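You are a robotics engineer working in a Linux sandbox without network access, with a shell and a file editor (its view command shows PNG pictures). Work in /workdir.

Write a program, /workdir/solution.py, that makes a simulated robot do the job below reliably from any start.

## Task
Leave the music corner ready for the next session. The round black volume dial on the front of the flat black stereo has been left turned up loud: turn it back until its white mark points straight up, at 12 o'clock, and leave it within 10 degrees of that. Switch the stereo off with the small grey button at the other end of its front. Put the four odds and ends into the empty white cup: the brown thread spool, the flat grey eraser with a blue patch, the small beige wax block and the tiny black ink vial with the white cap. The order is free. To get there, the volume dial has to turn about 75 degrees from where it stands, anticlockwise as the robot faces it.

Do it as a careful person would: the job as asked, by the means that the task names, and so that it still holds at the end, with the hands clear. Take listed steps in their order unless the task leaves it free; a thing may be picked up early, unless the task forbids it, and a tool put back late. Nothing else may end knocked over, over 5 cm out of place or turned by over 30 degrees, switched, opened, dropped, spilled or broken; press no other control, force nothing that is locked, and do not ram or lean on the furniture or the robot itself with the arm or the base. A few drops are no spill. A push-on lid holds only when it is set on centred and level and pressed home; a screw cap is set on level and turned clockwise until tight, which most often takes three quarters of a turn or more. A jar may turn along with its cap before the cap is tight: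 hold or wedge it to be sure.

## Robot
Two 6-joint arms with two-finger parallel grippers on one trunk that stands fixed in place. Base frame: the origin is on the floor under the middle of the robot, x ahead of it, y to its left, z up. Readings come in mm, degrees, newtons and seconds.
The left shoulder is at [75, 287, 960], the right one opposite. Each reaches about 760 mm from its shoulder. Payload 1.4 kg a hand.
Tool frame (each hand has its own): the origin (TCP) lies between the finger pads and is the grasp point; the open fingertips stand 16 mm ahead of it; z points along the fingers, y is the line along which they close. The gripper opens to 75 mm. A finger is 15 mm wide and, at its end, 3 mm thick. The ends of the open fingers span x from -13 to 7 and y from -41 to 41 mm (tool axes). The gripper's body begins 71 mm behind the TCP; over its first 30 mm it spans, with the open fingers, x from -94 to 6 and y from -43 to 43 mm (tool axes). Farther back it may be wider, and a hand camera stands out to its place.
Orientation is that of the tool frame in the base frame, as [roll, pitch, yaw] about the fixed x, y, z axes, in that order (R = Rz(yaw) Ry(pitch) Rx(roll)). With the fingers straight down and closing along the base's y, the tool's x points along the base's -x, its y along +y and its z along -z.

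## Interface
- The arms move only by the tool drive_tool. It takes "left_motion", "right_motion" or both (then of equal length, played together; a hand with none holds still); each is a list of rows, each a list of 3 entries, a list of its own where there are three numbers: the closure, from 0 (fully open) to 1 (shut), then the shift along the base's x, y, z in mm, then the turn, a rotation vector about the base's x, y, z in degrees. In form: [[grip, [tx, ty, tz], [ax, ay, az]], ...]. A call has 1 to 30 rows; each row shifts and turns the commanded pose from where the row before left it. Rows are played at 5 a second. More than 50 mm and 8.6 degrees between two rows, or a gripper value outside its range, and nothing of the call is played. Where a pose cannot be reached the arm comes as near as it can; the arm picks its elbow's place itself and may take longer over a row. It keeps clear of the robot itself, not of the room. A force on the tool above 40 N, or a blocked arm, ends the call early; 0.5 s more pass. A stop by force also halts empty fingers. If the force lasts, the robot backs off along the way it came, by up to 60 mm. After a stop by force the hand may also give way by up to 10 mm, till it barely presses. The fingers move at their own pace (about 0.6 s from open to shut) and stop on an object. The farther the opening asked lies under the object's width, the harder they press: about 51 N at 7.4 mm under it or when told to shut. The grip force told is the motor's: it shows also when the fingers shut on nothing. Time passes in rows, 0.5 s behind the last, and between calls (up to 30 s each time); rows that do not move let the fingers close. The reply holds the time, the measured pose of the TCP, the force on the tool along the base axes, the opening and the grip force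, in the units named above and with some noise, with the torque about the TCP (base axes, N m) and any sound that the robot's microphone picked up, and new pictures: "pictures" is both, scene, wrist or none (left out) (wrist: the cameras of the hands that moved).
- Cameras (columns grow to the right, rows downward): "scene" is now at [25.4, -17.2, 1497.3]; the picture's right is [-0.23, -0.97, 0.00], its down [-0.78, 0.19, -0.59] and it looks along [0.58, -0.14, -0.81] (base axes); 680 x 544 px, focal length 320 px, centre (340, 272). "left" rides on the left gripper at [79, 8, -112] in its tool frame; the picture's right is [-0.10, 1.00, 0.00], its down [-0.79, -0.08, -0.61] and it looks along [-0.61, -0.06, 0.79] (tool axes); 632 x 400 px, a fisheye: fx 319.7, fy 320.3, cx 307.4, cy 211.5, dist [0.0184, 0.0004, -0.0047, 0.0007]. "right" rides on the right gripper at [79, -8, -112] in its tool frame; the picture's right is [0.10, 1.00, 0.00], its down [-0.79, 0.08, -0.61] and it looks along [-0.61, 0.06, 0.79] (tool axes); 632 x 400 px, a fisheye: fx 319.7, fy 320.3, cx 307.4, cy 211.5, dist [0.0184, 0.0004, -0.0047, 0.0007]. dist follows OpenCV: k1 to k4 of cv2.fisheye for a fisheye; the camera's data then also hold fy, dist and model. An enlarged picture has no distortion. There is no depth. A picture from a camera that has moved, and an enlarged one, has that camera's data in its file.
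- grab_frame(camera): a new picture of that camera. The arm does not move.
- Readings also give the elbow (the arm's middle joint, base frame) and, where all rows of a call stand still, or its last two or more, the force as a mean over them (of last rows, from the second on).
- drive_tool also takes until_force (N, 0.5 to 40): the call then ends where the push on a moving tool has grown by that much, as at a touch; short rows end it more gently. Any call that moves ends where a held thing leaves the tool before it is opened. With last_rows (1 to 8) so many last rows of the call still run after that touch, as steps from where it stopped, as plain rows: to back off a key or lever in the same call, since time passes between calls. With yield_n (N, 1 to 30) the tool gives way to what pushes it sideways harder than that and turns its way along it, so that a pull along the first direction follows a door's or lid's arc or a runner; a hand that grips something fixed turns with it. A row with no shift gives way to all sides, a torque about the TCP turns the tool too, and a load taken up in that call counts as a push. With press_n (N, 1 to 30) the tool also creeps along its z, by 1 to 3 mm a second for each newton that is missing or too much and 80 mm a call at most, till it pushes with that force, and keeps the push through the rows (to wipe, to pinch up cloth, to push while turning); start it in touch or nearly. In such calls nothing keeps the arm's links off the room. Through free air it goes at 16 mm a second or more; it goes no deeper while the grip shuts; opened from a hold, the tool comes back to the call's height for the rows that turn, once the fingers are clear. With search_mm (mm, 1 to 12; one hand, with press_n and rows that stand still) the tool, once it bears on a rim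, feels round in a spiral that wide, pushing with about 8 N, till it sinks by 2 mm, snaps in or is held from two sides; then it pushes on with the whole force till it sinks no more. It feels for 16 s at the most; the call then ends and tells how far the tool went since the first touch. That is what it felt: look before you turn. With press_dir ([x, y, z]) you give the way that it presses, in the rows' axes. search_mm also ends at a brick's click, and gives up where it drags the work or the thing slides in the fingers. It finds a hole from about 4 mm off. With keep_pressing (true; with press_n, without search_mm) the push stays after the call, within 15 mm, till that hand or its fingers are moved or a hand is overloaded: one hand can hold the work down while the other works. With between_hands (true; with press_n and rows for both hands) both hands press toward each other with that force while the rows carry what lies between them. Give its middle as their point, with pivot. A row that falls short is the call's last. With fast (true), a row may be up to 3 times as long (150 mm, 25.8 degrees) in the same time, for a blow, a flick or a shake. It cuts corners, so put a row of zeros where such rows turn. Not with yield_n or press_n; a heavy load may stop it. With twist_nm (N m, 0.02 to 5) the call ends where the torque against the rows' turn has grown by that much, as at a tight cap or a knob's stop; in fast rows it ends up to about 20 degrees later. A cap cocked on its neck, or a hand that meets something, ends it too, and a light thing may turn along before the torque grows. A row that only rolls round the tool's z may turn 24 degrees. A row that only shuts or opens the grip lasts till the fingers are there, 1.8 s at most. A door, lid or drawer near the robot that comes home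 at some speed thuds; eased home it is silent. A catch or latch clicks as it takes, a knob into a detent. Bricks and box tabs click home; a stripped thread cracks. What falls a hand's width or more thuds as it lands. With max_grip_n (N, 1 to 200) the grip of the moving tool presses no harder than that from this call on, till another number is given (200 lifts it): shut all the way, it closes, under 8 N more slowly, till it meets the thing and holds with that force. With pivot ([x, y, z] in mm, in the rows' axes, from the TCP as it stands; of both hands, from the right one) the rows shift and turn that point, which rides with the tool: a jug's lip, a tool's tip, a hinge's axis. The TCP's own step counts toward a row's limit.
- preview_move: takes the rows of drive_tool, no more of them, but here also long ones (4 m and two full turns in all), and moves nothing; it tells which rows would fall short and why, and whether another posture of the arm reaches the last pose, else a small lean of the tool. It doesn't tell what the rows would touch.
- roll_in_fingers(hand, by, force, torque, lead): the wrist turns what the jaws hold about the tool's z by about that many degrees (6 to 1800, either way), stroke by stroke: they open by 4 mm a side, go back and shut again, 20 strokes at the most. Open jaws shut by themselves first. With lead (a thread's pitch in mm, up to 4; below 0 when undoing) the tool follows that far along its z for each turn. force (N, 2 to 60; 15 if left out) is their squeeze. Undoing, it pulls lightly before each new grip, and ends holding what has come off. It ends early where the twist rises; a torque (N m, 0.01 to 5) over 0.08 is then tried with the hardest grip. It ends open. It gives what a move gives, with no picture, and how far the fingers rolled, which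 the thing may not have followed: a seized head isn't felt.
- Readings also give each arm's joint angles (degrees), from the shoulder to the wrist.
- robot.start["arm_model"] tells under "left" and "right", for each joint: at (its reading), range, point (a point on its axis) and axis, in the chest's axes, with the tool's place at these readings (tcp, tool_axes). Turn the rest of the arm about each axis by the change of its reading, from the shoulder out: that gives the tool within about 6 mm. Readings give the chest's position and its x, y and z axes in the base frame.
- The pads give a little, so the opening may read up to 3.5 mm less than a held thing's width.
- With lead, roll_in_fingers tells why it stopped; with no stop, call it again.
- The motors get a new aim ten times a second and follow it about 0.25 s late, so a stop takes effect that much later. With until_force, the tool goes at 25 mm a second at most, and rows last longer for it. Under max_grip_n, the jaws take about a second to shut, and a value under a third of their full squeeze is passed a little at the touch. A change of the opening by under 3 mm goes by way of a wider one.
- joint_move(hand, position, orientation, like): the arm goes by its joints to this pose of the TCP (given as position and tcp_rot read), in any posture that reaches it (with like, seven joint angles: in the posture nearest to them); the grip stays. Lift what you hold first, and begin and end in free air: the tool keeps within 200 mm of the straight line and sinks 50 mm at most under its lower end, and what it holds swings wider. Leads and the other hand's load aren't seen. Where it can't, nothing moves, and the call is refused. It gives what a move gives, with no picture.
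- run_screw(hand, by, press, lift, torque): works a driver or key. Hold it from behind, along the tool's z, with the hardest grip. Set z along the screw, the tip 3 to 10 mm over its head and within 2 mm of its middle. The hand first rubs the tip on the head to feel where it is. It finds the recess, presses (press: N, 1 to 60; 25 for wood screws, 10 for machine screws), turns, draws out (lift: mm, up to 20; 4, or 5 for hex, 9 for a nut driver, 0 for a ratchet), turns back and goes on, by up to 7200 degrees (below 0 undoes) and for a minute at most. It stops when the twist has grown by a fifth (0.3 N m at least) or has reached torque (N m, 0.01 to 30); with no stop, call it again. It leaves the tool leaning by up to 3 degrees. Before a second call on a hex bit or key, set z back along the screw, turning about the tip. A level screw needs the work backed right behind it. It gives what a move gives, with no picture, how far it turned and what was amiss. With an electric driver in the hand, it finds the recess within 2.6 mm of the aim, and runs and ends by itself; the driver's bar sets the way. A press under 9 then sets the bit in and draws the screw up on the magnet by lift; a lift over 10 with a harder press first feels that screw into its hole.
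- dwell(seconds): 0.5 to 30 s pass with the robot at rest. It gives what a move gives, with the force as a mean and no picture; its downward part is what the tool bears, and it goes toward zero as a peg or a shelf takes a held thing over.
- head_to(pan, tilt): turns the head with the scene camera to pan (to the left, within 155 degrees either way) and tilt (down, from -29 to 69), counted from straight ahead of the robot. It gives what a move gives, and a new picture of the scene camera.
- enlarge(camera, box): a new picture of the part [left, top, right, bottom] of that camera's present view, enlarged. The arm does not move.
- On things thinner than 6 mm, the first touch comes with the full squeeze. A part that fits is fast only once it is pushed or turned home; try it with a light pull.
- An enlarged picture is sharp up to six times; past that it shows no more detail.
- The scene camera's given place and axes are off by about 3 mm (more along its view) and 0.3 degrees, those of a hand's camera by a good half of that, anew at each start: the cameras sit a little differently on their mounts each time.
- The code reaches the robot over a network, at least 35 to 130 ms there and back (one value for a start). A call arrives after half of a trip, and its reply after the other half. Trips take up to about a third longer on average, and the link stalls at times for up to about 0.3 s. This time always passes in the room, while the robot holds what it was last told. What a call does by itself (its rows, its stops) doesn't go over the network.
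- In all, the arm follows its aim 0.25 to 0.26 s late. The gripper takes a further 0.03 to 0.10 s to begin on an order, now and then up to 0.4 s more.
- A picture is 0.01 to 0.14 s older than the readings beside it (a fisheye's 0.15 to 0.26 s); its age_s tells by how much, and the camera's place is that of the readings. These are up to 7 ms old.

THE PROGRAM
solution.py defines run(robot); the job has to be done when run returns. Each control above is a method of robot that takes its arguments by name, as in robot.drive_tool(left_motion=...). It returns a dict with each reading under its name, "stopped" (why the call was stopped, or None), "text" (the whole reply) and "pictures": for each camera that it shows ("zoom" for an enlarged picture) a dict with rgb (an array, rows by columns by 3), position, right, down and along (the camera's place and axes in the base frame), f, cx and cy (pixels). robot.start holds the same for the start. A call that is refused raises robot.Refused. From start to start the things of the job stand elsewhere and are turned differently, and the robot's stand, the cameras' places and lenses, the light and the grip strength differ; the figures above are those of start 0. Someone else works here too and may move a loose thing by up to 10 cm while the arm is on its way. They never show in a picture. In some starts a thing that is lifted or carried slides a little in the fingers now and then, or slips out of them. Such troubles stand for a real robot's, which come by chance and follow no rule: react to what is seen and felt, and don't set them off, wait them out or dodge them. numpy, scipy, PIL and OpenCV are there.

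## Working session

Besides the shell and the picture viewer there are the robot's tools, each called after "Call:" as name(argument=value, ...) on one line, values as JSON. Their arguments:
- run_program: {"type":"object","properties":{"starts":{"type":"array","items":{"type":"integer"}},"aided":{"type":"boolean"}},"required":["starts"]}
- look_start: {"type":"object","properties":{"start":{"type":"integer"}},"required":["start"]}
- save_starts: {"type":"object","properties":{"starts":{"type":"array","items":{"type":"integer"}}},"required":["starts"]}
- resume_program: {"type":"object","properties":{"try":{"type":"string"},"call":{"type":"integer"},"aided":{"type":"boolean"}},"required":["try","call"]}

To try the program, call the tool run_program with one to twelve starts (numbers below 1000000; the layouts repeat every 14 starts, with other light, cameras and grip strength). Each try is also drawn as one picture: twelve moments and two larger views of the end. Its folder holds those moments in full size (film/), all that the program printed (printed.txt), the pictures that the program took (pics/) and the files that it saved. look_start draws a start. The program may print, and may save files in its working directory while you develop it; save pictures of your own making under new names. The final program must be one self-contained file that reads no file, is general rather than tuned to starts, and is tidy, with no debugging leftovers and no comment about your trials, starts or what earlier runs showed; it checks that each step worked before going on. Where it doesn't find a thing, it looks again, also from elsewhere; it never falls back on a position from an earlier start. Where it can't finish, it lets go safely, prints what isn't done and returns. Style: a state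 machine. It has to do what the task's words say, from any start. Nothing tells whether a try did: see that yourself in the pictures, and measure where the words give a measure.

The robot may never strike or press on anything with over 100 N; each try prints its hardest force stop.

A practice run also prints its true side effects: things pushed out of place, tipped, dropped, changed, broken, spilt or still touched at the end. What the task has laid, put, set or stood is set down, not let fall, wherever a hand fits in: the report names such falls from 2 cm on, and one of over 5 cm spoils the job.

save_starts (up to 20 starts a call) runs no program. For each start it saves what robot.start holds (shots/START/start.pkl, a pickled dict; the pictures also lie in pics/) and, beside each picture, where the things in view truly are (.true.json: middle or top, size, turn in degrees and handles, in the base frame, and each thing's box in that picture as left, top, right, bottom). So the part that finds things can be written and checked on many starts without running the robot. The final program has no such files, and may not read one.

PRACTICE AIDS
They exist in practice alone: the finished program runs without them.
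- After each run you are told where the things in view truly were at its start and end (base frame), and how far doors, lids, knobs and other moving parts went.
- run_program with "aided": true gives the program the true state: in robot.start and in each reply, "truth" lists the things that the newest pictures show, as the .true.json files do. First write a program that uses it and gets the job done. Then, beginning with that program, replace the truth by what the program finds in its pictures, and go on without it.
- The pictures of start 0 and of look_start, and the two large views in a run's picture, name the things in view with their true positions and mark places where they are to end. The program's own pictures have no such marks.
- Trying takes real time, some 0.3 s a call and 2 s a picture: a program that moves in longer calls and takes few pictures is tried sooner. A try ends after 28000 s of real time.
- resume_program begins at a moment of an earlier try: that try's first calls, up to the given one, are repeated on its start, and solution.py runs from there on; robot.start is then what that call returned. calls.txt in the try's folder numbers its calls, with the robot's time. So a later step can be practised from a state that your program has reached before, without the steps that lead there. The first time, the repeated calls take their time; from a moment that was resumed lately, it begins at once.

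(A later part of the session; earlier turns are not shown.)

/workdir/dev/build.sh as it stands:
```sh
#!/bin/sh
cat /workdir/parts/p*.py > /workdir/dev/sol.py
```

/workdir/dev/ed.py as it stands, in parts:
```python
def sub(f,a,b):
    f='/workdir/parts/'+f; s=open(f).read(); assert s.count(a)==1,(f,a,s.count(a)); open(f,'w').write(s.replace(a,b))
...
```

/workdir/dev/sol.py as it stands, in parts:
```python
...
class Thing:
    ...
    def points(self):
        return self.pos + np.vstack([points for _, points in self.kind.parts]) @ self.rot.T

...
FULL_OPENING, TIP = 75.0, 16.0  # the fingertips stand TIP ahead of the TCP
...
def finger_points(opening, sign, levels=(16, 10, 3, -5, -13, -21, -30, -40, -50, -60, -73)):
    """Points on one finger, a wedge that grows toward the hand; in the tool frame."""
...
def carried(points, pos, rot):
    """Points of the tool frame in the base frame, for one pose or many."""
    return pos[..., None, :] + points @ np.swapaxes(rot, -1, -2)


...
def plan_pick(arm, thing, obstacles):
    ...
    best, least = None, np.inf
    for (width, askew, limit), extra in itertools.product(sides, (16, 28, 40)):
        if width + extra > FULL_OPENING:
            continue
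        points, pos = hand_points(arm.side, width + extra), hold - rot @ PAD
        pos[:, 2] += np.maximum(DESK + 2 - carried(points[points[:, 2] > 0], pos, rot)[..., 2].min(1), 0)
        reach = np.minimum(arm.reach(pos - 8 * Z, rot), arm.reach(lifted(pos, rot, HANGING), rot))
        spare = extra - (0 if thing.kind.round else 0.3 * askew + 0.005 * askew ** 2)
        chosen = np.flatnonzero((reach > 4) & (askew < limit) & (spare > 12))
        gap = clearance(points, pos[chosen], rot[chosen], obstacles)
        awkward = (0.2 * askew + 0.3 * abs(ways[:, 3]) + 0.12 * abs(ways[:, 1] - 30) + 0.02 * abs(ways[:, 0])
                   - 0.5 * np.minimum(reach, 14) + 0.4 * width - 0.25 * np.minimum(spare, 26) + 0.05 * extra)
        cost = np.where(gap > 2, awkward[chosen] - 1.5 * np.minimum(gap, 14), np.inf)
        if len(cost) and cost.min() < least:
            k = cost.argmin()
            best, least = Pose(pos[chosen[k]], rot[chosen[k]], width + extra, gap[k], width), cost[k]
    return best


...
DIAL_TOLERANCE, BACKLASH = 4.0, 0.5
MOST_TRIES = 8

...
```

Call:
run_program(starts=[210], aided=true)

```text
start 210: the program ran to its end; ended at 459 s after 338 calls; force stops 0; side effects: none; picture: runs/023_start210/film.png
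truly, at the start (base frame, mm): thread spool middle [566.0, -28.0, 778.0], turned -45.0 degrees; mixing cup middle [556.0, -196.0, 796.0], turned -57.0 degrees; eraser middle [671.0, -189.0, 766.0], turned 1.0 degrees; wax block middle [491.0, -116.0, 783.0], turned -34.0 degrees; ink vial middle [509.0, -268.0, 777.0], turned -45.0 degrees; volume dial middle [706.0, -153.0, 786.0], turned to 75.0 degrees (shut -120.0, open 120.0); stereo power button middle [714.0, 192.0, 786.0], slid to -0.0 (shut 0.0, open 4.0); craft foam sheet middle [389.0, -304.0, 761.0]; vial cap middle [509.0, -269.0, 793.0], turned -45.0 degrees; craft foam sheet middle [269.0, -424.0, 761.0]; blank pulpboard coaster middle [485.0, -456.0, 761.0], turned -40.0 degrees; ink pad middle [403.0, -530.0, 767.0], turned -45.0 degrees
truly, at the end (base frame, mm): thread spool middle [574.0, -197.0, 782.0], turned -26.0 degrees; mixing cup middle [564.0, -210.0, 796.0], turned -57.0 degrees; eraser middle [569.0, -212.0, 812.0], turned -57.0 degrees; wax block middle [540.0, -213.0, 787.0], turned 12.0 degrees; ink vial middle [578.0, -223.0, 781.0], turned -116.0 degrees; volume dial middle [706.0, -153.0, 786.0], turned to 0.9 degrees (shut -120.0, open 120.0); stereo power button middle [714.0, 192.0, 786.0], slid to -0.0 (shut 0.0, open 4.0); craft foam sheet middle [269.0, -424.0, 761.0]; craft foam sheet middle [389.0, -304.0, 761.0]; ink pad middle [403.0, -530.0, 767.0], turned -45.0 degrees; rubber stamp middle [354.0, -587.0, 799.0], turned -35.0 degrees; blank pulpboard coaster middle [485.0, -456.0, 761.0], turned -40.0 degrees; baren middle [39.0, -562.0, 790.0], turned -45.0 degrees; paper sheet middle [232.0, -695.0, 760.0]; paint bottle middle [570.0, -628.0, 1091.0], turned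 -26.0 degrees; paint bottle middle [622.0, -585.0, 945.0], turned -17.0 degrees
truly, parts that move: volume dial turns from -120 (shut) to 120 (open) degrees: 75 at the start, 0.9 to 75 on the way, 0.9 at the end; stereo power button slides from 0 (shut) to 4 (open) mm: -0 at the start, -0 to 2.7 on the way, -0 at the end; left hutch drawer slides from 0 (shut) to 130 (open) mm: 0 at the start, 0 to 0 on the way, 0 at the end
The music corner is ready.
```

```bash
cd /workdir; awk '/== search eraser/,/== carry eraser/' runs/023_start210/log.txt | sed 's/stereo\[[^]]*\][0-9.]* dial\[[^]]*\][0-9.]*//; s/ dial(T.*//; s/angle [0-9.]*//; s/wax(T.*eraser/eraser/' | tr -s ' ' | cut -c1-150 | awk '/== shift_cup/{skip=1} /== withdraw/{skip=0} !(skip && /^ #/)' | head -64
```

```text
== search eraser call 125
PLAN eraser approach right [ 670. -194.4 785.5] [28. 45. 12.] gap 11 open 73 
== approach eraser call 125
 #126 r n2 g0.03 d[0. 0. 0.] -> [ 240.1 -351.3 967.8] w72.2 G0.0 F[1.3 0.6 0.3] 
 #127 r n19 g0.03 d[399.9 130.2 -97. ] -> [ 637.1 -222.9 873.9] w72.2 G0.1 F[-13.3 0.5 0.7] 
LOOK True [0.5 0.1 1.3] [ 0.6 -3.7 0.6]
THERE eraser True 0.93 [0.2 1. ] (T[ 671 -189 766])
 #130 r n2 g0.03 d[31.1 28.7 0.5] -> [ 671.3 -192.3 877.4] w72.2 G0.0 F[-1. -0.9 0.4] 
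 #131 r n4 g0.03 d[ 0. 0. -75.] -> [ 672. -191.5 806.5] w72.2 G0.1 F[-4.7 -0.3 2.6] 
LOOK True [ 0.6 -0. 1.2] [ 1.4 -3.3 -0.5]
THERE eraser True 0.92 [0. 1.] (T[ 671 -189 766])
 #134 r n1 g0.03 d[-2.5 0.6 -6. ] -> [ 668.2 -190.8 797.1] w72.2 G0.1 F[ 1. -0.2 0.9] 
SETTLED [-0.4 -0.3 1.6]
== grip eraser call 134
 #135 r n2 g0.03 d[ 0.3 0.2 -11.1] -> [ 669.1 -190.3 788. ] w72.2 G0.0 F[-2. -0.6 2.3] 
 #136 r n1 g0.03 d[-0.4 -0.2 -2.5] -> [ 669.5 -190.5 786.7] w72.2 G0.2 F[ 0.5 -0.4 1. ] 
ADVANCED miss [0.9 0. 0.7] lag [ 2.6 -1. 8.8] 
 #137 r n2 g1.00 d[0. 0. 0.] -> [ 674.5 -189.6 787.8] w0.1 G24.1 F[-4.8 0. 1.2] 
 #138 r n2 g0.03 d[0. 0. 0.] -> [ 676.1 -190.2 788.6] w72.7 G0.2 F[ 0.8 0. -0.3] 
== withdraw eraser call 138
 #139 r n11 g0.03 d[ 9.2 -0.7 110.6] -> [ 674.3 -191.6 876.3] w72.7 G0.0 F[12.4 0.8 -0.7] 
 #140 r n15 g0.03 d[-437.5 -156.5 82. ] -> [ 241.7 -345.6 968.1] w72.7 G0.0 F[2.9 0.5 1.9] 
SURVEY cup[ 560. -200.]0.75 eraser[ 669. -181.]0.93 ['spool', 'vial', 'wax']
TRUTH cup(T[ 556 -197 796]) eraser(T[ 666 -179 766])
== search eraser call 144
PLAN eraser shift_cup False [-13.8 8.3 0. ]
== shift_cup eraser call 144
LOOK True [ 0.7 -0.2 1.2] [ 0.2 -3.5 1.5]
THERE cup True 0.93 [-2.5 0. ] (T[ 556 -197 796])
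LOOK True [ 0.7 -0.2 1.2] [ 0.9 -2.7 1.4]
THERE cup True 0.92 [-2. 0.2] (T[ 556 -197 796])
SETTLED [ 1.4 -1. 2.8]
ADVANCED miss [ 0.4 1.4 -0.9] lag [ 2.8 -1.1 6.4] 
ADVANCED miss [1.8 0. 2. ] lag [ 4.9 -3.4 4.5] 
== withdraw eraser call 165
 #166 r n6 g0.68 d[ 4.8 -4. 64. ] -> [ 546. -228.9 875.1] w24.3 G0.2 F[-1.7 -0.5 -3.1] 
 #167 r n13 g0.68 d[-309.4 -119.1 82. ] -> [ 242.3 -348. 967.3] w24.3 G0.1 F[5. 0.9 2.3] 
SURVEY cup[ 546. -191.]0.76 eraser[ 670. -180.]0.93 ['spool', 'vial', 'wax']
TRUTH cup(T[ 544 -189 796]) eraser(T[ 666 -179 766])
== search eraser call 171
PLAN eraser approach right [ 665.3 -183.4 781.7] [29. 44. 6.] gap 10 open 73 
== approach eraser call 171
 #172 r n2 g0.03 d[0. 0. 0.] -> [ 241.7 -348.7 967.9] w73.0 G0.1 F[1.6 0.3 1.7] 
 #173 r n19 g0.03 d[391.8 142.9 -97. ] -> [ 629.2 -208.3 872.3] w73.0 G0.0 F[-11.4 -0.7 -0.6] 
LOOK True [0.6 0.1 1.3] [ 0.1 -3. 1. ]
THERE eraser True 0.93 [-0.5 0. ] (T[ 666 -179 766])
 #176 r n2 g0.03 d[34. 24.1 0.4] -> [ 667. -179.4 878.6] w73.0 G0.1 F[-7.8 -2.1 0.2] 
 #177 r n4 g0.03 d[ 0. 0. -75.] -> [ 667.2 -181.5 807.2] w73.0 G0.0 F[-4.6 0. 1.8] 
LOOK True [0.6 0.1 1.3] [ 0.9 -1.3 -0.1]
THERE eraser True 0.93 [1. 1.] (T[ 666 -179 766])
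 #180 r n1 g0.03 d[-1.6 -0.7 -6. ] -> [ 665.7 -181.4 800.4] w73.0 G0.0 F[ 1.5 -0.1 1.9] 
SETTLED [0.8 0.2 5.3]
== grip eraser call 180
 #181 r n2 g0.03 d[ -0.6 -0.1 -12. ] -> [ 665.7 -181.6 787.6] w73.0 G0.1 F[-0.7 -0.3 1.6] 
 #182 r n1 g0.03 d[-0.6 0. -5.8] -> [ 664.2 -182. 780.9] w73.0 G0.0 F[1.9 0.9 1.2] 
ADVANCED miss [-0.7 -0.4 -0.9] lag [ 2. -0.9 7.6] 
 #183 r n2 g1.00 d[0. 0. 0.] -> [ 664.9 -182.8 779.4] w48.9 G19.5 F[-3.2 -0.5 1.3] 
 #184 r n13 g1.00 d[ 2.7 -1.7 143.8] -> [ 666.1 -183.6 914.2] w48.9 G19.5 F[-10. -0.6 -1.9] 
== carry eraser call 184
```

```bash
cd /workdir/dev; python3 - <<'E'
from ed import *
sub('p5_plan.py','''        chosen = np.flatnonzero((reach > 4) & (askew < limit) & (spare > 12))
''','''        tips = [carried(finger_points(width, sign, [TIP]), pos, rot)[..., 2].min(1) for sign in (1, -1)]
        bite = thing.points[:, 2].max() - np.maximum(*tips)  # how far both fingertips reach below its top
        chosen = np.flatnonzero((reach > 4) & (askew < limit) & (spare > 12) & (bite > 4))
''')
sub('p5_plan.py',"awkward[chosen] - 1.5 * np.minimum(gap, 14), np.inf)","(awkward - np.minimum(bite, 9))[chosen] - 1.5 * np.minimum(gap, 14), np.inf)")
sub('p6_job.py',"MOST_TRIES = 8","MOST_TRIES = 10")
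E
sh build.sh; awk 'length>120' sol.py; python3 pl4.py 0,1,2,3,4,5,6,7,8,9,10,11,12,13 > /tmp/after2.txt; for f in /tmp/after.txt /tmp/after2.txt; do sed -E 's/^(..) .*\|vir[^|]*/\1/; s/\|bul.*g18//' $f | tr -s ' ' > $f.s; done; paste /tmp/after.txt.s /tmp/after2.txt.s | column -t -s$'\t' | cut -c1-230; diff <(sed -E 's/\|(SHIFT[^|]*\|)?err.*//' /tmp/after.txt) <(sed -E 's/\|(SHIFT[^|]*\|)?err.*//' /tmp/after2.txt) | head
```

```text
bash: column: command not found
```

```bash
paste -d'\n' /tmp/after.txt.s /tmp/after2.txt.s | uniq | sed -E 's/ [0-9]+s$//' | uniq | cut -c1-150
```

```text
 0|err[28 45 12]g11>[11 42 0]r2@-61f47|SHIFT[-0. -16.]|dir[-9 51 -5]g15
 0|SHIFT[-13. 23.]|err[58 48 -5]g15>[14 45 0]r1@-58f47|SHIFT[13. -39.]|dir[-9 51 -5]g15
 1|err[57 44 0]g28>[89 34 0]r7@30f38|dir[0 48 0]g26
 2|err[36 31 0]g33>[26 29 0]r7@26f47|dir[9 51 17]g14
 3|err[36 43 0]g28>[91 34 0]r7@31f38|dir[-3 56 29]g15
 4|err[-18 24 6]g13>[-40 22 0]r7@19f41|SHIFT[-0. -38.]|dir[-9 54 -17]g15
 4|err[-18 24 6]g14>[-40 22 0]r7@19f42|SHIFT[-0. -38.]|dir[-9 54 -17]g15
 5|err[-70 23 11]g16>[85 22 0]r10@18f38|dir[0 48 6]g17
 5|err[13 27 0]g35>[25 25 0]r0@2f48|dir[0 48 6]g17
 6|err[68 35 0]g32>[22 34 0]r3@-82f47|SHIFT[-5. 37.]|dir[-3 56 29]g15
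 7|err[16 48 0]g17>[18 50 0]r7@18f53|SHIFT[0. 16.]|dir[10 53 29]g13
 8|err[10 48 0]g15>[47 35 -12]r6@-2f45|SHIFT[8. 14.]|dir[10 53 29]g16
 9|err[-42 32 6]g14>[-41 22 0]r7@18f38|SHIFT[-0. -27.]|dir[-9 50 -11]g15
 9|err[-36 36 0]g17>[-41 22 0]r7@18f40|SHIFT[-0. -27.]|dir[-9 50 -11]g15
10|err[-20 48 0]g17>[8 38 0]r4@-9f49|SHIFT[0. 38.]|dir[3 57 29]g11
11|err[21 32 0]g33>[-34 17 0]r7@25f39|dir[0 49 11]g18
12|err[-52 32 0]g14>[-45 25 0]r7@14f43|SHIFT[-0. -38.]|dir[-9 53 -5]g13
13|err[11 27 0]g17>[-41 17 0]r7@19f41|SHIFT[-0. -27.]|dir[-9 54 -17]g14
```

```bash
cd /workdir; sh dev/build.sh; cp dev/sol.py solution.py; cp solution.py dev/final_v2.py
```

```text
(no output)
```

Call:
run_program(starts=[224,227,228,229,230,231,232,233,234,235,238,243])

```text
start 224: the program ran to its end; ended at 425 s after 312 calls; force stops 0; side effects: none; picture: runs/024_start224/film.png
truly, at the start (base frame, mm): thread spool middle [566.0, -28.0, 778.0], turned -45.0 degrees; mixing cup middle [556.0, -196.0, 796.0], turned -57.0 degrees; eraser middle [671.0, -189.0, 766.0], turned 1.0 degrees; wax block middle [491.0, -116.0, 783.0], turned -34.0 degrees; ink vial middle [509.0, -268.0, 777.0], turned -45.0 degrees; volume dial middle [706.0, -153.0, 786.0], turned to 75.0 degrees (shut -120.0, open 120.0); stereo power button middle [714.0, 192.0, 786.0], slid to -0.0 (shut 0.0, open 4.0); craft foam sheet middle [389.0, -304.0, 761.0]; vial cap middle [509.0, -269.0, 793.0], turned -45.0 degrees; craft foam sheet middle [269.0, -424.0, 761.0]; blank pulpboard coaster middle [485.0, -456.0, 761.0], turned -40.0 degrees
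truly, at the end (base frame, mm): thread spool middle [566.0, -193.0, 782.0], turned -5.0 degrees; mixing cup middle [562.0, -211.0, 796.0], turned -48.0 degrees; eraser middle [567.0, -210.0, 807.0], turned -5.0 degrees; wax block middle [540.0, -216.0, 787.0], turned 23.0 degrees; ink vial middle [582.0, -222.0, 781.0], turned -98.0 degrees; volume dial middle [706.0, -153.0, 786.0], turned to 0.5 degrees (shut -120.0, open 120.0); stereo power button middle [714.0, 192.0, 786.0], slid to -0.0 (shut 0.0, open 4.0); craft foam sheet middle [269.0, -424.0, 761.0]; craft foam sheet middle [389.0, -304.0, 761.0]; ink pad middle [403.0, -530.0, 767.0], turned -45.0 degrees; rubber stamp middle [354.0, -587.0, 799.0], turned -35.0 degrees; blank pulpboard coaster middle [485.0, -456.0, 761.0], turned -40.0 degrees; baren middle [39.0, -562.0, 790.0], turned -45.0 degrees; paper sheet middle [232.0, -695.0, 760.0]; vial cap middle [582.0, -222.0, 797.0], turned -98.0 degrees; paint bottle middle [570.0, -628.0, 1091.0], turned -26.0 degrees
truly, parts that move: volume dial turns from -120 (shut) to 120 (open) degrees: 75 at the start, 0.5 to 75 on the way, 0.5 at the end; stereo power button slides from 0 (shut) to 4 (open) mm: -0 at the start, -0 to 3 on the way, -0 at the end; left hutch drawer slides from 0 (shut) to 130 (open) mm: 0 at the start, 0 to 0 on the way, 0 at the end
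The music corner is ready.

start 227: the program ran to its end; ended at 330 s after 242 calls; force stops 0; side effects: none; picture: runs/024_start227/film.png
truly, at the start (base frame, mm): thread spool middle [601.0, 7.0, 778.0], turned -45.0 degrees; mixing cup middle [535.0, -34.0, 796.0], turned -41.0 degrees; eraser middle [667.0, -166.0, 766.0], turned -54.0 degrees; wax block middle [521.0, -129.0, 783.0], turned -41.0 degrees; ink vial middle [545.0, -233.0, 777.0], turned -45.0 degrees; volume dial middle [741.0, -118.0, 786.0], turned to 75.0 degrees (shut -120.0, open 120.0); craft foam sheet middle [424.0, -269.0, 761.0]; craft foam sheet middle [304.0, -389.0, 761.0]; vial cap middle [545.0, -233.0, 793.0], turned -45.0 degrees; blank pulpboard coaster middle [520.0, -421.0, 761.0], turned -40.0 degrees; ink pad middle [439.0, -495.0, 767.0], turned -45.0 degrees
truly, at the end (base frame, mm): thread spool middle [531.0, -38.0, 777.0], turned 33.0 degrees; mixing cup middle [533.0, -38.0, 796.0], turned -42.0 degrees; eraser middle [544.0, -35.0, 794.0], turned -56.0 degrees; wax block middle [511.0, -50.0, 787.0], turned -59.0 degrees; ink vial middle [553.0, -25.0, 775.0], turned 40.0 degrees; volume dial middle [741.0, -118.0, 786.0], turned to 3.6 degrees (shut -120.0, open 120.0); stereo power button middle [750.0, 227.0, 786.0], slid to -0.0 (shut 0.0, open 4.0); craft foam sheet middle [304.0, -389.0, 761.0]; craft foam sheet middle [424.0, -269.0, 761.0]; rubber stamp middle [389.0, -551.0, 799.0], turned -35.0 degrees; baren middle [74.0, -527.0, 790.0], turned -45.0 degrees; ink pad middle [439.0, -495.0, 767.0], turned -45.0 degrees; blank pulpboard coaster middle [520.0, -421.0, 761.0], turned -40.0 degrees; paper sheet middle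 [267.0, -660.0, 760.0]; paint bottle middle [606.0, -592.0, 1091.0], turned -26.0 degrees
truly, parts that move: volume dial turns from -120 (shut) to 120 (open) degrees: 75 at the start, 3.5 to 75.1 on the way, 3.6 at the end; stereo power button slides from 0 (shut) to 4 (open) mm: -0 at the start, -0 to 3.2 on the way, -0 at the end; left hutch drawer slides from 0 (shut) to 130 (open) mm: 0 at the start, 0 to 0 on the way, 0 at the end
The music corner is ready.

start 228: the program ran to its end; ended at 396 s after 279 calls; force stops 0; side effects: none; picture: runs/024_start228/film.png
truly, at the start (base frame, mm): thread spool middle [530.0, 7.0, 778.0], turned -45.0 degrees; mixing cup middle [532.0, -134.0, 796.0], turned -44.0 degrees; eraser middle [605.0, -192.0, 766.0], turned -127.0 degrees; wax block middle [424.0, -76.0, 783.0], turned -87.0 degrees; ink vial middle [474.0, -233.0, 777.0], turned -45.0 degrees; volume dial middle [670.0, -118.0, 786.0], turned to 75.0 degrees (shut -120.0, open 120.0); craft foam sheet middle [354.0, -269.0, 761.0]; vial cap middle [474.0, -233.0, 793.0], turned -45.0 degrees; craft foam sheet middle [233.0, -389.0, 761.0]; blank pulpboard coaster middle [449.0, -421.0, 761.0], turned -40.0 degrees; ink pad middle [368.0, -495.0, 767.0], turned -45.0 degrees; rubber stamp middle [318.0, -551.0, 799.0], turned -35.0 degrees
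truly, at the end (base frame, mm): thread spool middle [539.0, -156.0, 782.0], turned -23.0 degrees; mixing cup middle [534.0, -170.0, 796.0], turned -45.0 degrees; eraser middle [541.0, -169.0, 813.0], turned -75.0 degrees; wax block middle [519.0, -172.0, 787.0], turned -69.0 degrees; ink vial middle [549.0, -182.0, 781.0], turned -105.0 degrees; volume dial middle [670.0, -118.0, 786.0], turned to 0.7 degrees (shut -120.0, open 120.0); stereo power button middle [679.0, 227.0, 786.0], slid to -0.0 (shut 0.0, open 4.0); craft foam sheet middle [233.0, -389.0, 761.0]; craft foam sheet middle [354.0, -269.0, 761.0]; ink pad middle [368.0, -495.0, 767.0], turned -45.0 degrees; rubber stamp middle [318.0, -551.0, 799.0], turned -35.0 degrees; blank pulpboard coaster middle [449.0, -421.0, 761.0], turned -40.0 degrees; baren middle [4.0, -527.0, 790.0], turned -45.0 degrees; paper sheet middle [196.0, -660.0, 760.0]; vial cap middle [549.0, -182.0, 797.0], turned -105.0 degrees; paint bottle middle [535.0, -592.0, 1091.0], turned -26.0 degrees
truly, parts that move: volume dial turns from -120 (shut) to 120 (open) degrees: 75 at the start, 0.7 to 75.3 on the way, 0.7 at the end; stereo power button slides from 0 (shut) to 4 (open) mm: -0 at the start, -0 to 3.5 on the way, -0 at the end; left hutch drawer slides from 0 (shut) to 130 (open) mm: 0 at the start, 0 to 0 on the way, 0 at the end
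The music corner is ready.

start 229: the program ran to its end; ended at 330 s after 243 calls; force stops 0; side effects: none; picture: runs/024_start229/film.png
truly, at the start (base frame, mm): thread spool middle [566.0, -28.0, 778.0], turned -45.0 degrees; mixing cup middle [511.0, -86.0, 796.0], turned -118.0 degrees; eraser middle [603.0, -233.0, 766.0], turned 12.0 degrees; wax block middle [450.0, -148.0, 783.0], turned -35.0 degrees; ink vial middle [509.0, -269.0, 777.0], turned -45.0 degrees; volume dial middle [705.0, -153.0, 786.0], turned to 75.0 degrees (shut -120.0, open 120.0); stereo power button middle [714.0, 192.0, 786.0], slid to -0.0 (shut 0.0, open 4.0); craft foam sheet middle [389.0, -304.0, 761.0]; vial cap middle [509.0, -269.0, 793.0], turned -45.0 degrees; craft foam sheet middle [269.0, -424.0, 761.0]; blank pulpboard coaster middle [484.0, -456.0, 761.0], turned -40.0 degrees; ink pad middle [403.0, -530.0, 767.0], turned -45.0 degrees; rubber stamp middle [354.0, -587.0, 799.0], turned -35.0 degrees; bottle cap middle [622.0, -585.0, 1019.0], turned -17.0 degrees; paint bottle middle [570.0, -628.0, 1091.0], turned -26.0 degrees; paint bottle middle [622.0, -585.0, 945.0], turned -17.0 degrees
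truly, at the end (base frame, mm): thread spool middle [515.0, -61.0, 782.0], turned 4.0 degrees; mixing cup middle [511.0, -86.0, 796.0], turned -118.0 degrees; eraser middle [512.0, -84.0, 807.0], turned 11.0 degrees; wax block middle [488.0, -95.0, 787.0], turned -63.0 degrees; volume dial middle [705.0, -153.0, 786.0], turned to 0.7 degrees (shut -120.0, open 120.0); stereo power button middle [714.0, 192.0, 786.0], slid to -0.0 (shut 0.0, open 4.0); craft foam sheet middle [269.0, -424.0, 761.0]; craft foam sheet middle [389.0, -304.0, 761.0]; ink pad middle [403.0, -530.0, 767.0], turned -45.0 degrees; rubber stamp middle [354.0, -587.0, 799.0], turned -35.0 degrees; blank pulpboard coaster middle [484.0, -456.0, 761.0], turned -40.0 degrees; baren middle [39.0, -562.0, 790.0], turned -45.0 degrees; paper sheet middle [231.0, -695.0, 760.0]
truly, parts that move: volume dial turns from -120 (shut) to 120 (open) degrees: 75 at the start, 0.7 to 75 on the way, 0.7 at the end; stereo power button slides from 0 (shut) to 4 (open) mm: -0 at the start, -0 to 3.1 on the way, -0 at the end; left hutch drawer slides from 0 (shut) to 130 (open) mm: 0 at the start, 0 to 0 on the way, 0 at the end
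The music corner is ready.

start 230: the program ran to its end; ended at 388 s after 270 calls; force stops 1, the hardest at 40 N; side effects: none; picture: runs/024_start230/film.png
truly, at the start (base frame, mm): thread spool middle [601.0, 7.0, 778.0], turned -45.0 degrees; mixing cup middle [557.0, -63.0, 796.0], turned -148.0 degrees; eraser middle [587.0, -280.0, 766.0], turned 162.0 degrees; wax block middle [508.0, -168.0, 783.0], turned 86.0 degrees; ink vial middle [545.0, -233.0, 777.0], turned -45.0 degrees; volume dial middle [741.0, -118.0, 786.0], turned to 75.0 degrees (shut -120.0, open 120.0); craft foam sheet middle [424.0, -269.0, 761.0]; craft foam sheet middle [304.0, -389.0, 761.0]; vial cap middle [545.0, -233.0, 793.0], turned -45.0 degrees; blank pulpboard coaster middle [520.0, -421.0, 761.0], turned -40.0 degrees; ink pad middle [439.0, -495.0, 767.0], turned -45.0 degrees; rubber stamp middle [389.0, -551.0, 799.0], turned -35.0 degrees
truly, at the end (base frame, mm): thread spool middle [549.0, -58.0, 777.0], turned -18.0 degrees; mixing cup middle [553.0, -74.0, 796.0], turned -144.0 degrees; eraser middle [567.0, -63.0, 789.0], turned 165.0 degrees; wax block middle [533.0, -88.0, 787.0], turned 123.0 degrees; ink vial middle [574.0, -83.0, 781.0], turned -77.0 degrees; volume dial middle [741.0, -118.0, 786.0], turned to 1.0 degrees (shut -120.0, open 120.0); stereo power button middle [750.0, 227.0, 786.0], slid to -0.0 (shut 0.0, open 4.0); craft foam sheet middle [304.0, -389.0, 761.0]; craft foam sheet middle [424.0, -269.0, 761.0]; baren middle [74.0, -527.0, 790.0], turned -45.0 degrees; rubber stamp middle [389.0, -551.0, 799.0], turned -35.0 degrees; ink pad middle [439.0, -495.0, 767.0], turned -45.0 degrees; blank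 pulpboard coaster middle [520.0, -421.0, 761.0], turned -40.0 degrees; paper sheet middle [267.0, -660.0, 760.0]
truly, parts that move: volume dial turns from -120 (shut) to 120 (open) degrees: 75 at the start, -9.5 to 75 on the way, 1 at the end; stereo power button slides from 0 (shut) to 4 (open) mm: -0 at the start, -0 to 3.6 on the way, -0 at the end; left hutch drawer slides from 0 (shut) to 130 (open) mm: 0 at the start, 0 to 0 on the way, 0 at the end
The music corner is ready.

start 231: the program ran to its end; ended at 367 s after 265 calls; force stops 0; side effects: none; picture: runs/024_start231/film.png
truly, at the start (base frame, mm): thread spool middle [566.0, -28.0, 778.0], turned -45.0 degrees; mixing cup middle [549.0, -139.0, 796.0], turned -84.0 degrees; eraser middle [712.0, -249.0, 766.0], turned 20.0 degrees; wax block middle [488.0, -213.0, 783.0], turned 76.0 degrees; ink vial middle [509.0, -268.0, 777.0], turned -45.0 degrees; volume dial middle [706.0, -153.0, 786.0], turned to 75.0 degrees (shut -120.0, open 120.0); stereo power button middle [714.0, 192.0, 786.0], slid to -0.0 (shut 0.0, open 4.0); craft foam sheet middle [389.0, -304.0, 761.0]; vial cap middle [509.0, -269.0, 793.0], turned -45.0 degrees; craft foam sheet middle [269.0, -424.0, 761.0]; blank pulpboard coaster middle [485.0, -456.0, 761.0], turned -40.0 degrees; ink pad middle [403.0, -530.0, 767.0], turned -45.0 degrees; rubber stamp middle [354.0, -587.0, 799.0], turned -35.0 degrees
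truly, at the end (base frame, mm): thread spool middle [566.0, -104.0, 782.0], turned -19.0 degrees; mixing cup middle [555.0, -122.0, 796.0], turned -86.0 degrees; eraser middle [559.0, -121.0, 807.0], turned -4.0 degrees; wax block middle [532.0, -130.0, 787.0], turned 106.0 degrees; ink vial middle [562.0, -135.0, 781.0], turned -81.0 degrees; volume dial middle [706.0, -153.0, 786.0], turned to 1.4 degrees (shut -120.0, open 120.0); stereo power button middle [714.0, 192.0, 786.0], slid to -0.0 (shut 0.0, open 4.0); craft foam sheet middle [269.0, -424.0, 761.0]; craft foam sheet middle [389.0, -304.0, 761.0]; ink pad middle [403.0, -530.0, 767.0], turned -45.0 degrees; rubber stamp middle [354.0, -587.0, 799.0], turned -35.0 degrees; blank pulpboard coaster middle [485.0, -456.0, 761.0], turned -40.0 degrees; baren middle [39.0, -562.0, 790.0], turned -45.0 degrees; paper sheet middle [232.0, -695.0, 760.0]; paint bottle middle [570.0, -628.0, 1091.0], turned -26.0 degrees; paint bottle middle [622.0, -585.0, 945.0], turned -17.0 degrees
truly, parts that move: volume dial turns from -120 (shut) to 120 (open) degrees: 75 at the start, 1.4 to 75 on the way, 1.4 at the end; stereo power button slides from 0 (shut) to 4 (open) mm: -0 at the start, -0 to 2.2 on the way, -0 at the end; left hutch drawer slides from 0 (shut) to 130 (open) mm: 0 at the start, 0 to 0 on the way, 0 at the end
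The music corner is ready.

start 232: the program ran to its end; ended at 400 s after 287 calls; force stops 0; side effects: none; picture: runs/024_start232/film.png
truly, at the start (base frame, mm): thread spool middle [566.0, 43.0, 778.0], turned -45.0 degrees; mixing cup middle [580.0, -72.0, 796.0], turned -110.0 degrees; eraser middle [714.0, -174.0, 766.0], turned 0.0 degrees; wax block middle [461.0, -157.0, 783.0], turned -49.0 degrees; ink vial middle [509.0, -198.0, 777.0], turned -45.0 degrees; volume dial middle [705.0, -82.0, 786.0], turned to 75.0 degrees (shut -120.0, open 120.0); stereo power button middle [714.0, 263.0, 786.0], slid to -0.0 (shut 0.0, open 4.0); craft foam sheet middle [389.0, -233.0, 761.0]; vial cap middle [509.0, -198.0, 793.0], turned -45.0 degrees; craft foam sheet middle [269.0, -353.0, 761.0]; blank pulpboard coaster middle [485.0, -385.0, 761.0], turned -40.0 degrees; ink pad middle [403.0, -459.0, 767.0], turned -45.0 degrees; rubber stamp middle [354.0, -516.0, 799.0], turned -35.0 degrees
truly, at the end (base frame, mm): thread spool middle [592.0, -43.0, 782.0], turned 4.0 degrees; mixing cup middle [591.0, -60.0, 796.0], turned -107.0 degrees; eraser middle [595.0, -59.0, 813.0], turned -31.0 degrees; wax block middle [575.0, -69.0, 787.0], turned -63.0 degrees; ink vial middle [613.0, -60.0, 775.0], turned 66.0 degrees; volume dial middle [705.0, -82.0, 786.0], turned to 0.9 degrees (shut -120.0, open 120.0); stereo power button middle [714.0, 263.0, 786.0], slid to -0.0 (shut 0.0, open 4.0); craft foam sheet middle [269.0, -353.0, 761.0]; rubber stamp middle [354.0, -516.0, 799.0], turned -35.0 degrees; craft foam sheet middle [389.0, -233.0, 761.0]; ink pad middle [403.0, -459.0, 767.0], turned -45.0 degrees; baren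 middle [39.0, -491.0, 790.0], turned -45.0 degrees; blank pulpboard coaster middle [485.0, -385.0, 761.0], turned -40.0 degrees; paper sheet middle [231.0, -624.0, 760.0]; paint bottle middle [570.0, -557.0, 1091.0], turned -26.0 degrees; paint bottle middle [622.0, -514.0, 945.0], turned -17.0 degrees
truly, parts that move: volume dial turns from -120 (shut) to 120 (open) degrees: 75 at the start, -11.3 to 75.1 on the way, 0.9 at the end; stereo power button slides from 0 (shut) to 4 (open) mm: -0 at the start, -0 to 4 on the way, -0 at the end; left hutch drawer slides from 0 (shut) to 130 (open) mm: 0 at the start, 0 to 0 on the way, 0 at the end
The music corner is ready.

start 233: the program ran to its end; ended at 467 s after 335 calls; force stops 0; side effects: none; picture: runs/024_start233/film.png
truly, at the start (base frame, mm): thread spool middle [530.0, 7.0, 778.0], turned -45.0 degrees; mixing cup middle [525.0, -148.0, 796.0], turned 144.0 degrees; eraser middle [634.0, -306.0, 766.0], turned -160.0 degrees; wax block middle [441.0, -61.0, 783.0], turned 14.0 degrees; ink vial middle [474.0, -233.0, 777.0], turned -45.0 degrees; volume dial middle [670.0, -118.0, 786.0], turned to 75.0 degrees (shut -120.0, open 120.0); stereo power button middle [679.0, 227.0, 786.0], slid to -0.0 (shut 0.0, open 4.0); craft foam sheet middle [354.0, -269.0, 761.0]; vial cap middle [474.0, -233.0, 793.0], turned -45.0 degrees; craft foam sheet middle [233.0, -389.0, 761.0]; blank pulpboard coaster middle [449.0, -421.0, 761.0], turned -40.0 degrees; ink pad middle [368.0, -495.0, 767.0], turned -45.0 degrees
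truly, at the end (base frame, mm): thread spool middle [542.0, -141.0, 782.0], turned 4.0 degrees; mixing cup middle [533.0, -164.0, 796.0], turned 116.0 degrees; eraser middle [539.0, -166.0, 797.0], turned 78.0 degrees; wax block middle [540.0, -165.0, 775.0], turned 75.0 degrees; ink vial middle [537.0, -187.0, 800.0], turned -120.0 degrees; volume dial middle [670.0, -118.0, 786.0], turned to 1.2 degrees (shut -120.0, open 120.0); stereo power button middle [679.0, 227.0, 786.0], slid to -0.0 (shut 0.0, open 4.0); craft foam sheet middle [233.0, -389.0, 761.0]; craft foam sheet middle [354.0, -269.0, 761.0]; ink pad middle [368.0, -495.0, 767.0], turned -45.0 degrees; rubber stamp middle [318.0, -551.0, 799.0], turned -35.0 degrees; blank pulpboard coaster middle [449.0, -421.0, 761.0], turned -40.0 degrees; baren middle [4.0, -527.0, 790.0], turned -45.0 degrees; vial cap middle [535.0, -193.0, 815.0], turned -120.0 degrees; paper sheet middle [196.0, -660.0, 760.0]; paint bottle middle [535.0, -592.0, 1091.0], turned -26.0 degrees
truly, parts that move: volume dial turns from -120 (shut) to 120 (open) degrees: 75 at the start, 1.2 to 75.1 on the way, 1.2 at the end; stereo power button slides from 0 (shut) to 4 (open) mm: -0 at the start, -0 to 3.3 on the way, -0 at the end; left hutch drawer slides from 0 (shut) to 130 (open) mm: 0 at the start, 0 to 0 on the way, 0 at the end
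The music corner is ready.

start 234: the program ran to its end; ended at 344 s after 244 calls; force stops 0; side effects: none; picture: runs/024_start234/film.png
truly, at the start (base frame, mm): thread spool middle [601.0, 7.0, 778.0], turned -45.0 degrees; mixing cup middle [593.0, -102.0, 796.0], turned 144.0 degrees; eraser middle [709.0, -331.0, 766.0], turned 155.0 degrees; wax block middle [489.0, -159.0, 783.0], turned -102.0 degrees; ink vial middle [545.0, -233.0, 777.0], turned -45.0 degrees; volume dial middle [741.0, -118.0, 786.0], turned to 75.0 degrees (shut -120.0, open 120.0); stereo power button middle [750.0, 227.0, 786.0], slid to -0.0 (shut 0.0, open 4.0); craft foam sheet middle [424.0, -269.0, 761.0]; craft foam sheet middle [304.0, -389.0, 761.0]; vial cap middle [545.0, -233.0, 793.0], turned -45.0 degrees; blank pulpboard coaster middle [520.0, -421.0, 761.0], turned -40.0 degrees; ink pad middle [439.0, -495.0, 767.0], turned -45.0 degrees; rubber stamp middle [389.0, -551.0, 799.0], turned -35.0 degrees
truly, at the end (base frame, mm): thread spool middle [578.0, -51.0, 782.0], turned 58.0 degrees; mixing cup middle [573.0, -69.0, 796.0], turned 150.0 degrees; eraser middle [579.0, -68.0, 812.0], turned -171.0 degrees; wax block middle [558.0, -76.0, 787.0], turned -66.0 degrees; ink vial middle [590.0, -78.0, 781.0], turned -97.0 degrees; volume dial middle [741.0, -118.0, 786.0], turned to 2.1 degrees (shut -120.0, open 120.0); stereo power button middle [750.0, 227.0, 786.0], slid to -0.0 (shut 0.0, open 4.0); craft foam sheet middle [304.0, -389.0, 761.0]; craft foam sheet middle [424.0, -269.0, 761.0]; baren middle [74.0, -527.0, 790.0], turned -45.0 degrees; rubber stamp middle [389.0, -551.0, 799.0], turned -35.0 degrees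; ink pad middle [439.0, -495.0, 767.0], turned -45.0 degrees; blank pulpboard coaster middle [520.0, -421.0, 761.0], turned -40.0 degrees; paper sheet middle [267.0, -660.0, 760.0]
truly, parts that move: volume dial turns from -120 (shut) to 120 (open) degrees: 75 at the start, 2.1 to 75 on the way, 2.1 at the end; stereo power button slides from 0 (shut) to 4 (open) mm: -0 at the start, -0 to 3.1 on the way, -0 at the end; left hutch drawer slides from 0 (shut) to 130 (open) mm: 0 at the start, 0 to 0 on the way, 0 at the end
The music corner is ready.

start 235: the program ran to its end; ended at 339 s after 254 calls; force stops 0; side effects: none; picture: runs/024_start235/film.png
truly, at the start (base frame, mm): thread spool middle [566.0, -28.0, 778.0], turned -45.0 degrees; mixing cup middle [495.0, -95.0, 796.0], turned -82.0 degrees; eraser middle [634.0, -201.0, 766.0], turned 113.0 degrees; wax block middle [446.0, -182.0, 783.0], turned 84.0 degrees; ink vial middle [509.0, -268.0, 777.0], turned -45.0 degrees; volume dial middle [706.0, -153.0, 786.0], turned to 75.0 degrees (shut -120.0, open 120.0); craft foam sheet middle [389.0, -304.0, 761.0]; vial cap middle [509.0, -269.0, 793.0], turned -45.0 degrees; craft foam sheet middle [269.0, -424.0, 761.0]; blank pulpboard coaster middle [485.0, -456.0, 761.0], turned -40.0 degrees
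truly, at the end (base frame, mm): thread spool middle [498.0, -87.0, 782.0], turned -31.0 degrees; mixing cup middle [495.0, -102.0, 796.0], turned -79.0 degrees; eraser middle [500.0, -105.0, 813.0], turned 116.0 degrees; wax block middle [473.0, -109.0, 787.0], turned 124.0 degrees; ink vial middle [514.0, -111.0, 781.0], turned -83.0 degrees; volume dial middle [706.0, -153.0, 786.0], turned to 0.6 degrees (shut -120.0, open 120.0); stereo power button middle [714.0, 192.0, 786.0], slid to -0.0 (shut 0.0, open 4.0); craft foam sheet middle [269.0, -424.0, 761.0]; craft foam sheet middle [389.0, -304.0, 761.0]; ink pad middle [403.0, -530.0, 767.0], turned -45.0 degrees; rubber stamp middle [354.0, -587.0, 799.0], turned -35.0 degrees; blank pulpboard coaster middle [485.0, -456.0, 761.0], turned -40.0 degrees; baren middle [39.0, -562.0, 790.0], turned -45.0 degrees; paper sheet middle [232.0, -695.0, 760.0]
truly, parts that move: volume dial turns from -120 (shut) to 120 (open) degrees: 75 at the start, 0.6 to 75.2 on the way, 0.6 at the end; stereo power button slides from 0 (shut) to 4 (open) mm: -0 at the start, -0 to 2.5 on the way, -0 at the end; left hutch drawer slides from 0 (shut) to 130 (open) mm: 0 at the start, 0 to 0 on the way, 0 at the end
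The music corner is ready.

start 238: the program ran to its end; ended at 407 s after 312 calls; force stops 0; side effects: none; picture: runs/024_start238/film.png
truly, at the start (base frame, mm): thread spool middle [566.0, -28.0, 778.0], turned -45.0 degrees; mixing cup middle [556.0, -197.0, 796.0], turned -57.0 degrees; eraser middle [671.0, -189.0, 766.0], turned 1.0 degrees; wax block middle [491.0, -116.0, 783.0], turned -34.0 degrees; ink vial middle [509.0, -269.0, 777.0], turned -45.0 degrees; volume dial middle [705.0, -153.0, 786.0], turned to 75.0 degrees (shut -120.0, open 120.0); stereo power button middle [714.0, 192.0, 786.0], slid to -0.0 (shut 0.0, open 4.0); craft foam sheet middle [389.0, -304.0, 761.0]; vial cap middle [509.0, -269.0, 793.0], turned -45.0 degrees; craft foam sheet middle [269.0, -424.0, 761.0]; blank pulpboard coaster middle [484.0, -456.0, 761.0], turned -40.0 degrees; ink pad middle [403.0, -530.0, 767.0], turned -45.0 degrees; rubber stamp middle [354.0, -587.0, 799.0], turned -35.0 degrees
truly, at the end (base frame, mm): thread spool middle [558.0, -195.0, 782.0], turned -25.0 degrees; mixing cup middle [549.0, -209.0, 796.0], turned -53.0 degrees; eraser middle [559.0, -206.0, 810.0], turned -36.0 degrees; wax block middle [526.0, -212.0, 787.0], turned 9.0 degrees; ink vial middle [566.0, -220.0, 781.0], turned -113.0 degrees; volume dial middle [705.0, -153.0, 786.0], turned to 1.3 degrees (shut -120.0, open 120.0); stereo power button middle [714.0, 192.0, 786.0], slid to -0.0 (shut 0.0, open 4.0); craft foam sheet middle [269.0, -424.0, 761.0]; craft foam sheet middle [389.0, -304.0, 761.0]; ink pad middle [403.0, -530.0, 767.0], turned -45.0 degrees; rubber stamp middle [354.0, -587.0, 799.0], turned -35.0 degrees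; blank pulpboard coaster middle [484.0, -456.0, 761.0], turned -40.0 degrees; baren middle [39.0, -562.0, 790.0], turned -45.0 degrees; paper sheet middle [231.0, -695.0, 760.0]; paint bottle middle [570.0, -628.0, 1091.0], turned -26.0 degrees
truly, parts that move: volume dial turns from -120 (shut) to 120 (open) degrees: 75 at the start, 1.3 to 75 on the way, 1.3 at the end; stereo power button slides from 0 (shut) to 4 (open) mm: -0 at the start, -0 to 3.8 on the way, -0 at the end; left hutch drawer slides from 0 (shut) to 130 (open) mm: 0 at the start, 0 to 0 on the way, 0 at the end
The music corner is ready.

start 243: the program ran to its end; ended at 299 s after 222 calls; force stops 0; side effects: none; picture: runs/024_start243/film.png
truly, at the start (base frame, mm): thread spool middle [566.0, -28.0, 778.0], turned -45.0 degrees; mixing cup middle [511.0, -85.0, 796.0], turned -118.0 degrees; eraser middle [603.0, -232.0, 766.0], turned 12.0 degrees; wax block middle [450.0, -148.0, 783.0], turned -35.0 degrees; ink vial middle [509.0, -268.0, 777.0], turned -45.0 degrees; volume dial middle [706.0, -153.0, 786.0], turned to 75.0 degrees (shut -120.0, open 120.0); stereo power button middle [714.0, 192.0, 786.0], slid to -0.0 (shut 0.0, open 4.0); craft foam sheet middle [389.0, -304.0, 761.0]; vial cap middle [509.0, -269.0, 793.0], turned -45.0 degrees; craft foam sheet middle [269.0, -424.0, 761.0]; blank pulpboard coaster middle [485.0, -456.0, 761.0], turned -40.0 degrees
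truly, at the end (base frame, mm): thread spool middle [510.0, -83.0, 782.0], turned -32.0 degrees; mixing cup middle [510.0, -91.0, 796.0], turned -122.0 degrees; eraser middle [511.0, -91.0, 807.0], turned 12.0 degrees; wax block middle [488.0, -101.0, 787.0], turned -64.0 degrees; volume dial middle [706.0, -153.0, 786.0], turned to 4.8 degrees (shut -120.0, open 120.0); stereo power button middle [714.0, 192.0, 786.0], slid to -0.0 (shut 0.0, open 4.0); craft foam sheet middle [269.0, -424.0, 761.0]; craft foam sheet middle [389.0, -304.0, 761.0]; ink pad middle [403.0, -530.0, 767.0], turned -45.0 degrees; rubber stamp middle [354.0, -587.0, 799.0], turned -35.0 degrees; blank pulpboard coaster middle [485.0, -456.0, 761.0], turned -40.0 degrees; baren middle [39.0, -562.0, 790.0], turned -45.0 degrees; paper sheet middle [232.0, -695.0, 760.0]; paint bottle middle [570.0, -628.0, 1091.0], turned -26.0 degrees
truly, parts that move: volume dial turns from -120 (shut) to 120 (open) degrees: 75 at the start, 4.8 to 75 on the way, 4.8 at the end; stereo power button slides from 0 (shut) to 4 (open) mm: -0 at the start, -0 to 2.2 on the way, -0 at the end; left hutch drawer slides from 0 (shut) to 130 (open) mm: 0 at the start, 0 to 0 on the way, 0 at the end
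The music corner is ready.
```

```bash
cd /workdir/dev; cmp final_v2.py ../solution.py && echo same; wc -l ../solution.py; ls ../runs | tail -15; cat c24.py; cat c25.py
```

```text
same
1338 ../solution.py
022_start222
022_start223
023_start210
024_start224
024_start227
024_start228
024_start229
024_start230
024_start231
024_start232
024_start233
024_start234
024_start235
024_start238
024_start243
from c7 import *
import sys
ims=[]
for d in sorted(glob.glob(sys.argv[1])):
    v=load(zooms(d,600,800)[-1]); st=find(v,'stereo',DeskMap(v),[],0.4); c=v.project(st.place((-60,-30,0)))
    im=cv2.getRectSubPix((255*(v.rgb/255)**0.8).astype(np.uint8),(400,260),(float(c[0]),float(c[1]))); cv2.putText(im,d[-3:],(4,16),0,0.6,(255,255,0),2); ims.append(im)
while len(ims)%4: ims.append(ims[0]*0)
Image.fromarray(np.vstack([np.hstack(ims[i:i+4]) for i in range(0,len(ims),4)])).save('o.png')
from c7 import *
import sys,os
d=sys.argv[1]; ims=[]
for f in zooms(d,600,800):
    v=load(f); c=v.project((590,-170,DESK+20))
    im=cv2.getRectSubPix((255*(v.rgb/255)**0.8).astype(np.uint8),(300,240),(float(c[0]),float(c[1]))); cv2.putText(im,os.path.basename(f)[:3],(4,16),0,0.6,(255,255,0),2); ims.append(im)
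while len(ims)%5: ims.append(ims[0]*0)
Image.fromarray(np.vstack([np.hstack(ims[i:i+5]) for i in range(0,len(ims),5)])).save('o.png')
```

```bash
cd /workdir/dev; python3 c24.py '/workdir/runs/024*'; ls -la o.png
```

```text
-rw-r--r-- 1 agent agent 1561671 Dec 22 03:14 o.png
```

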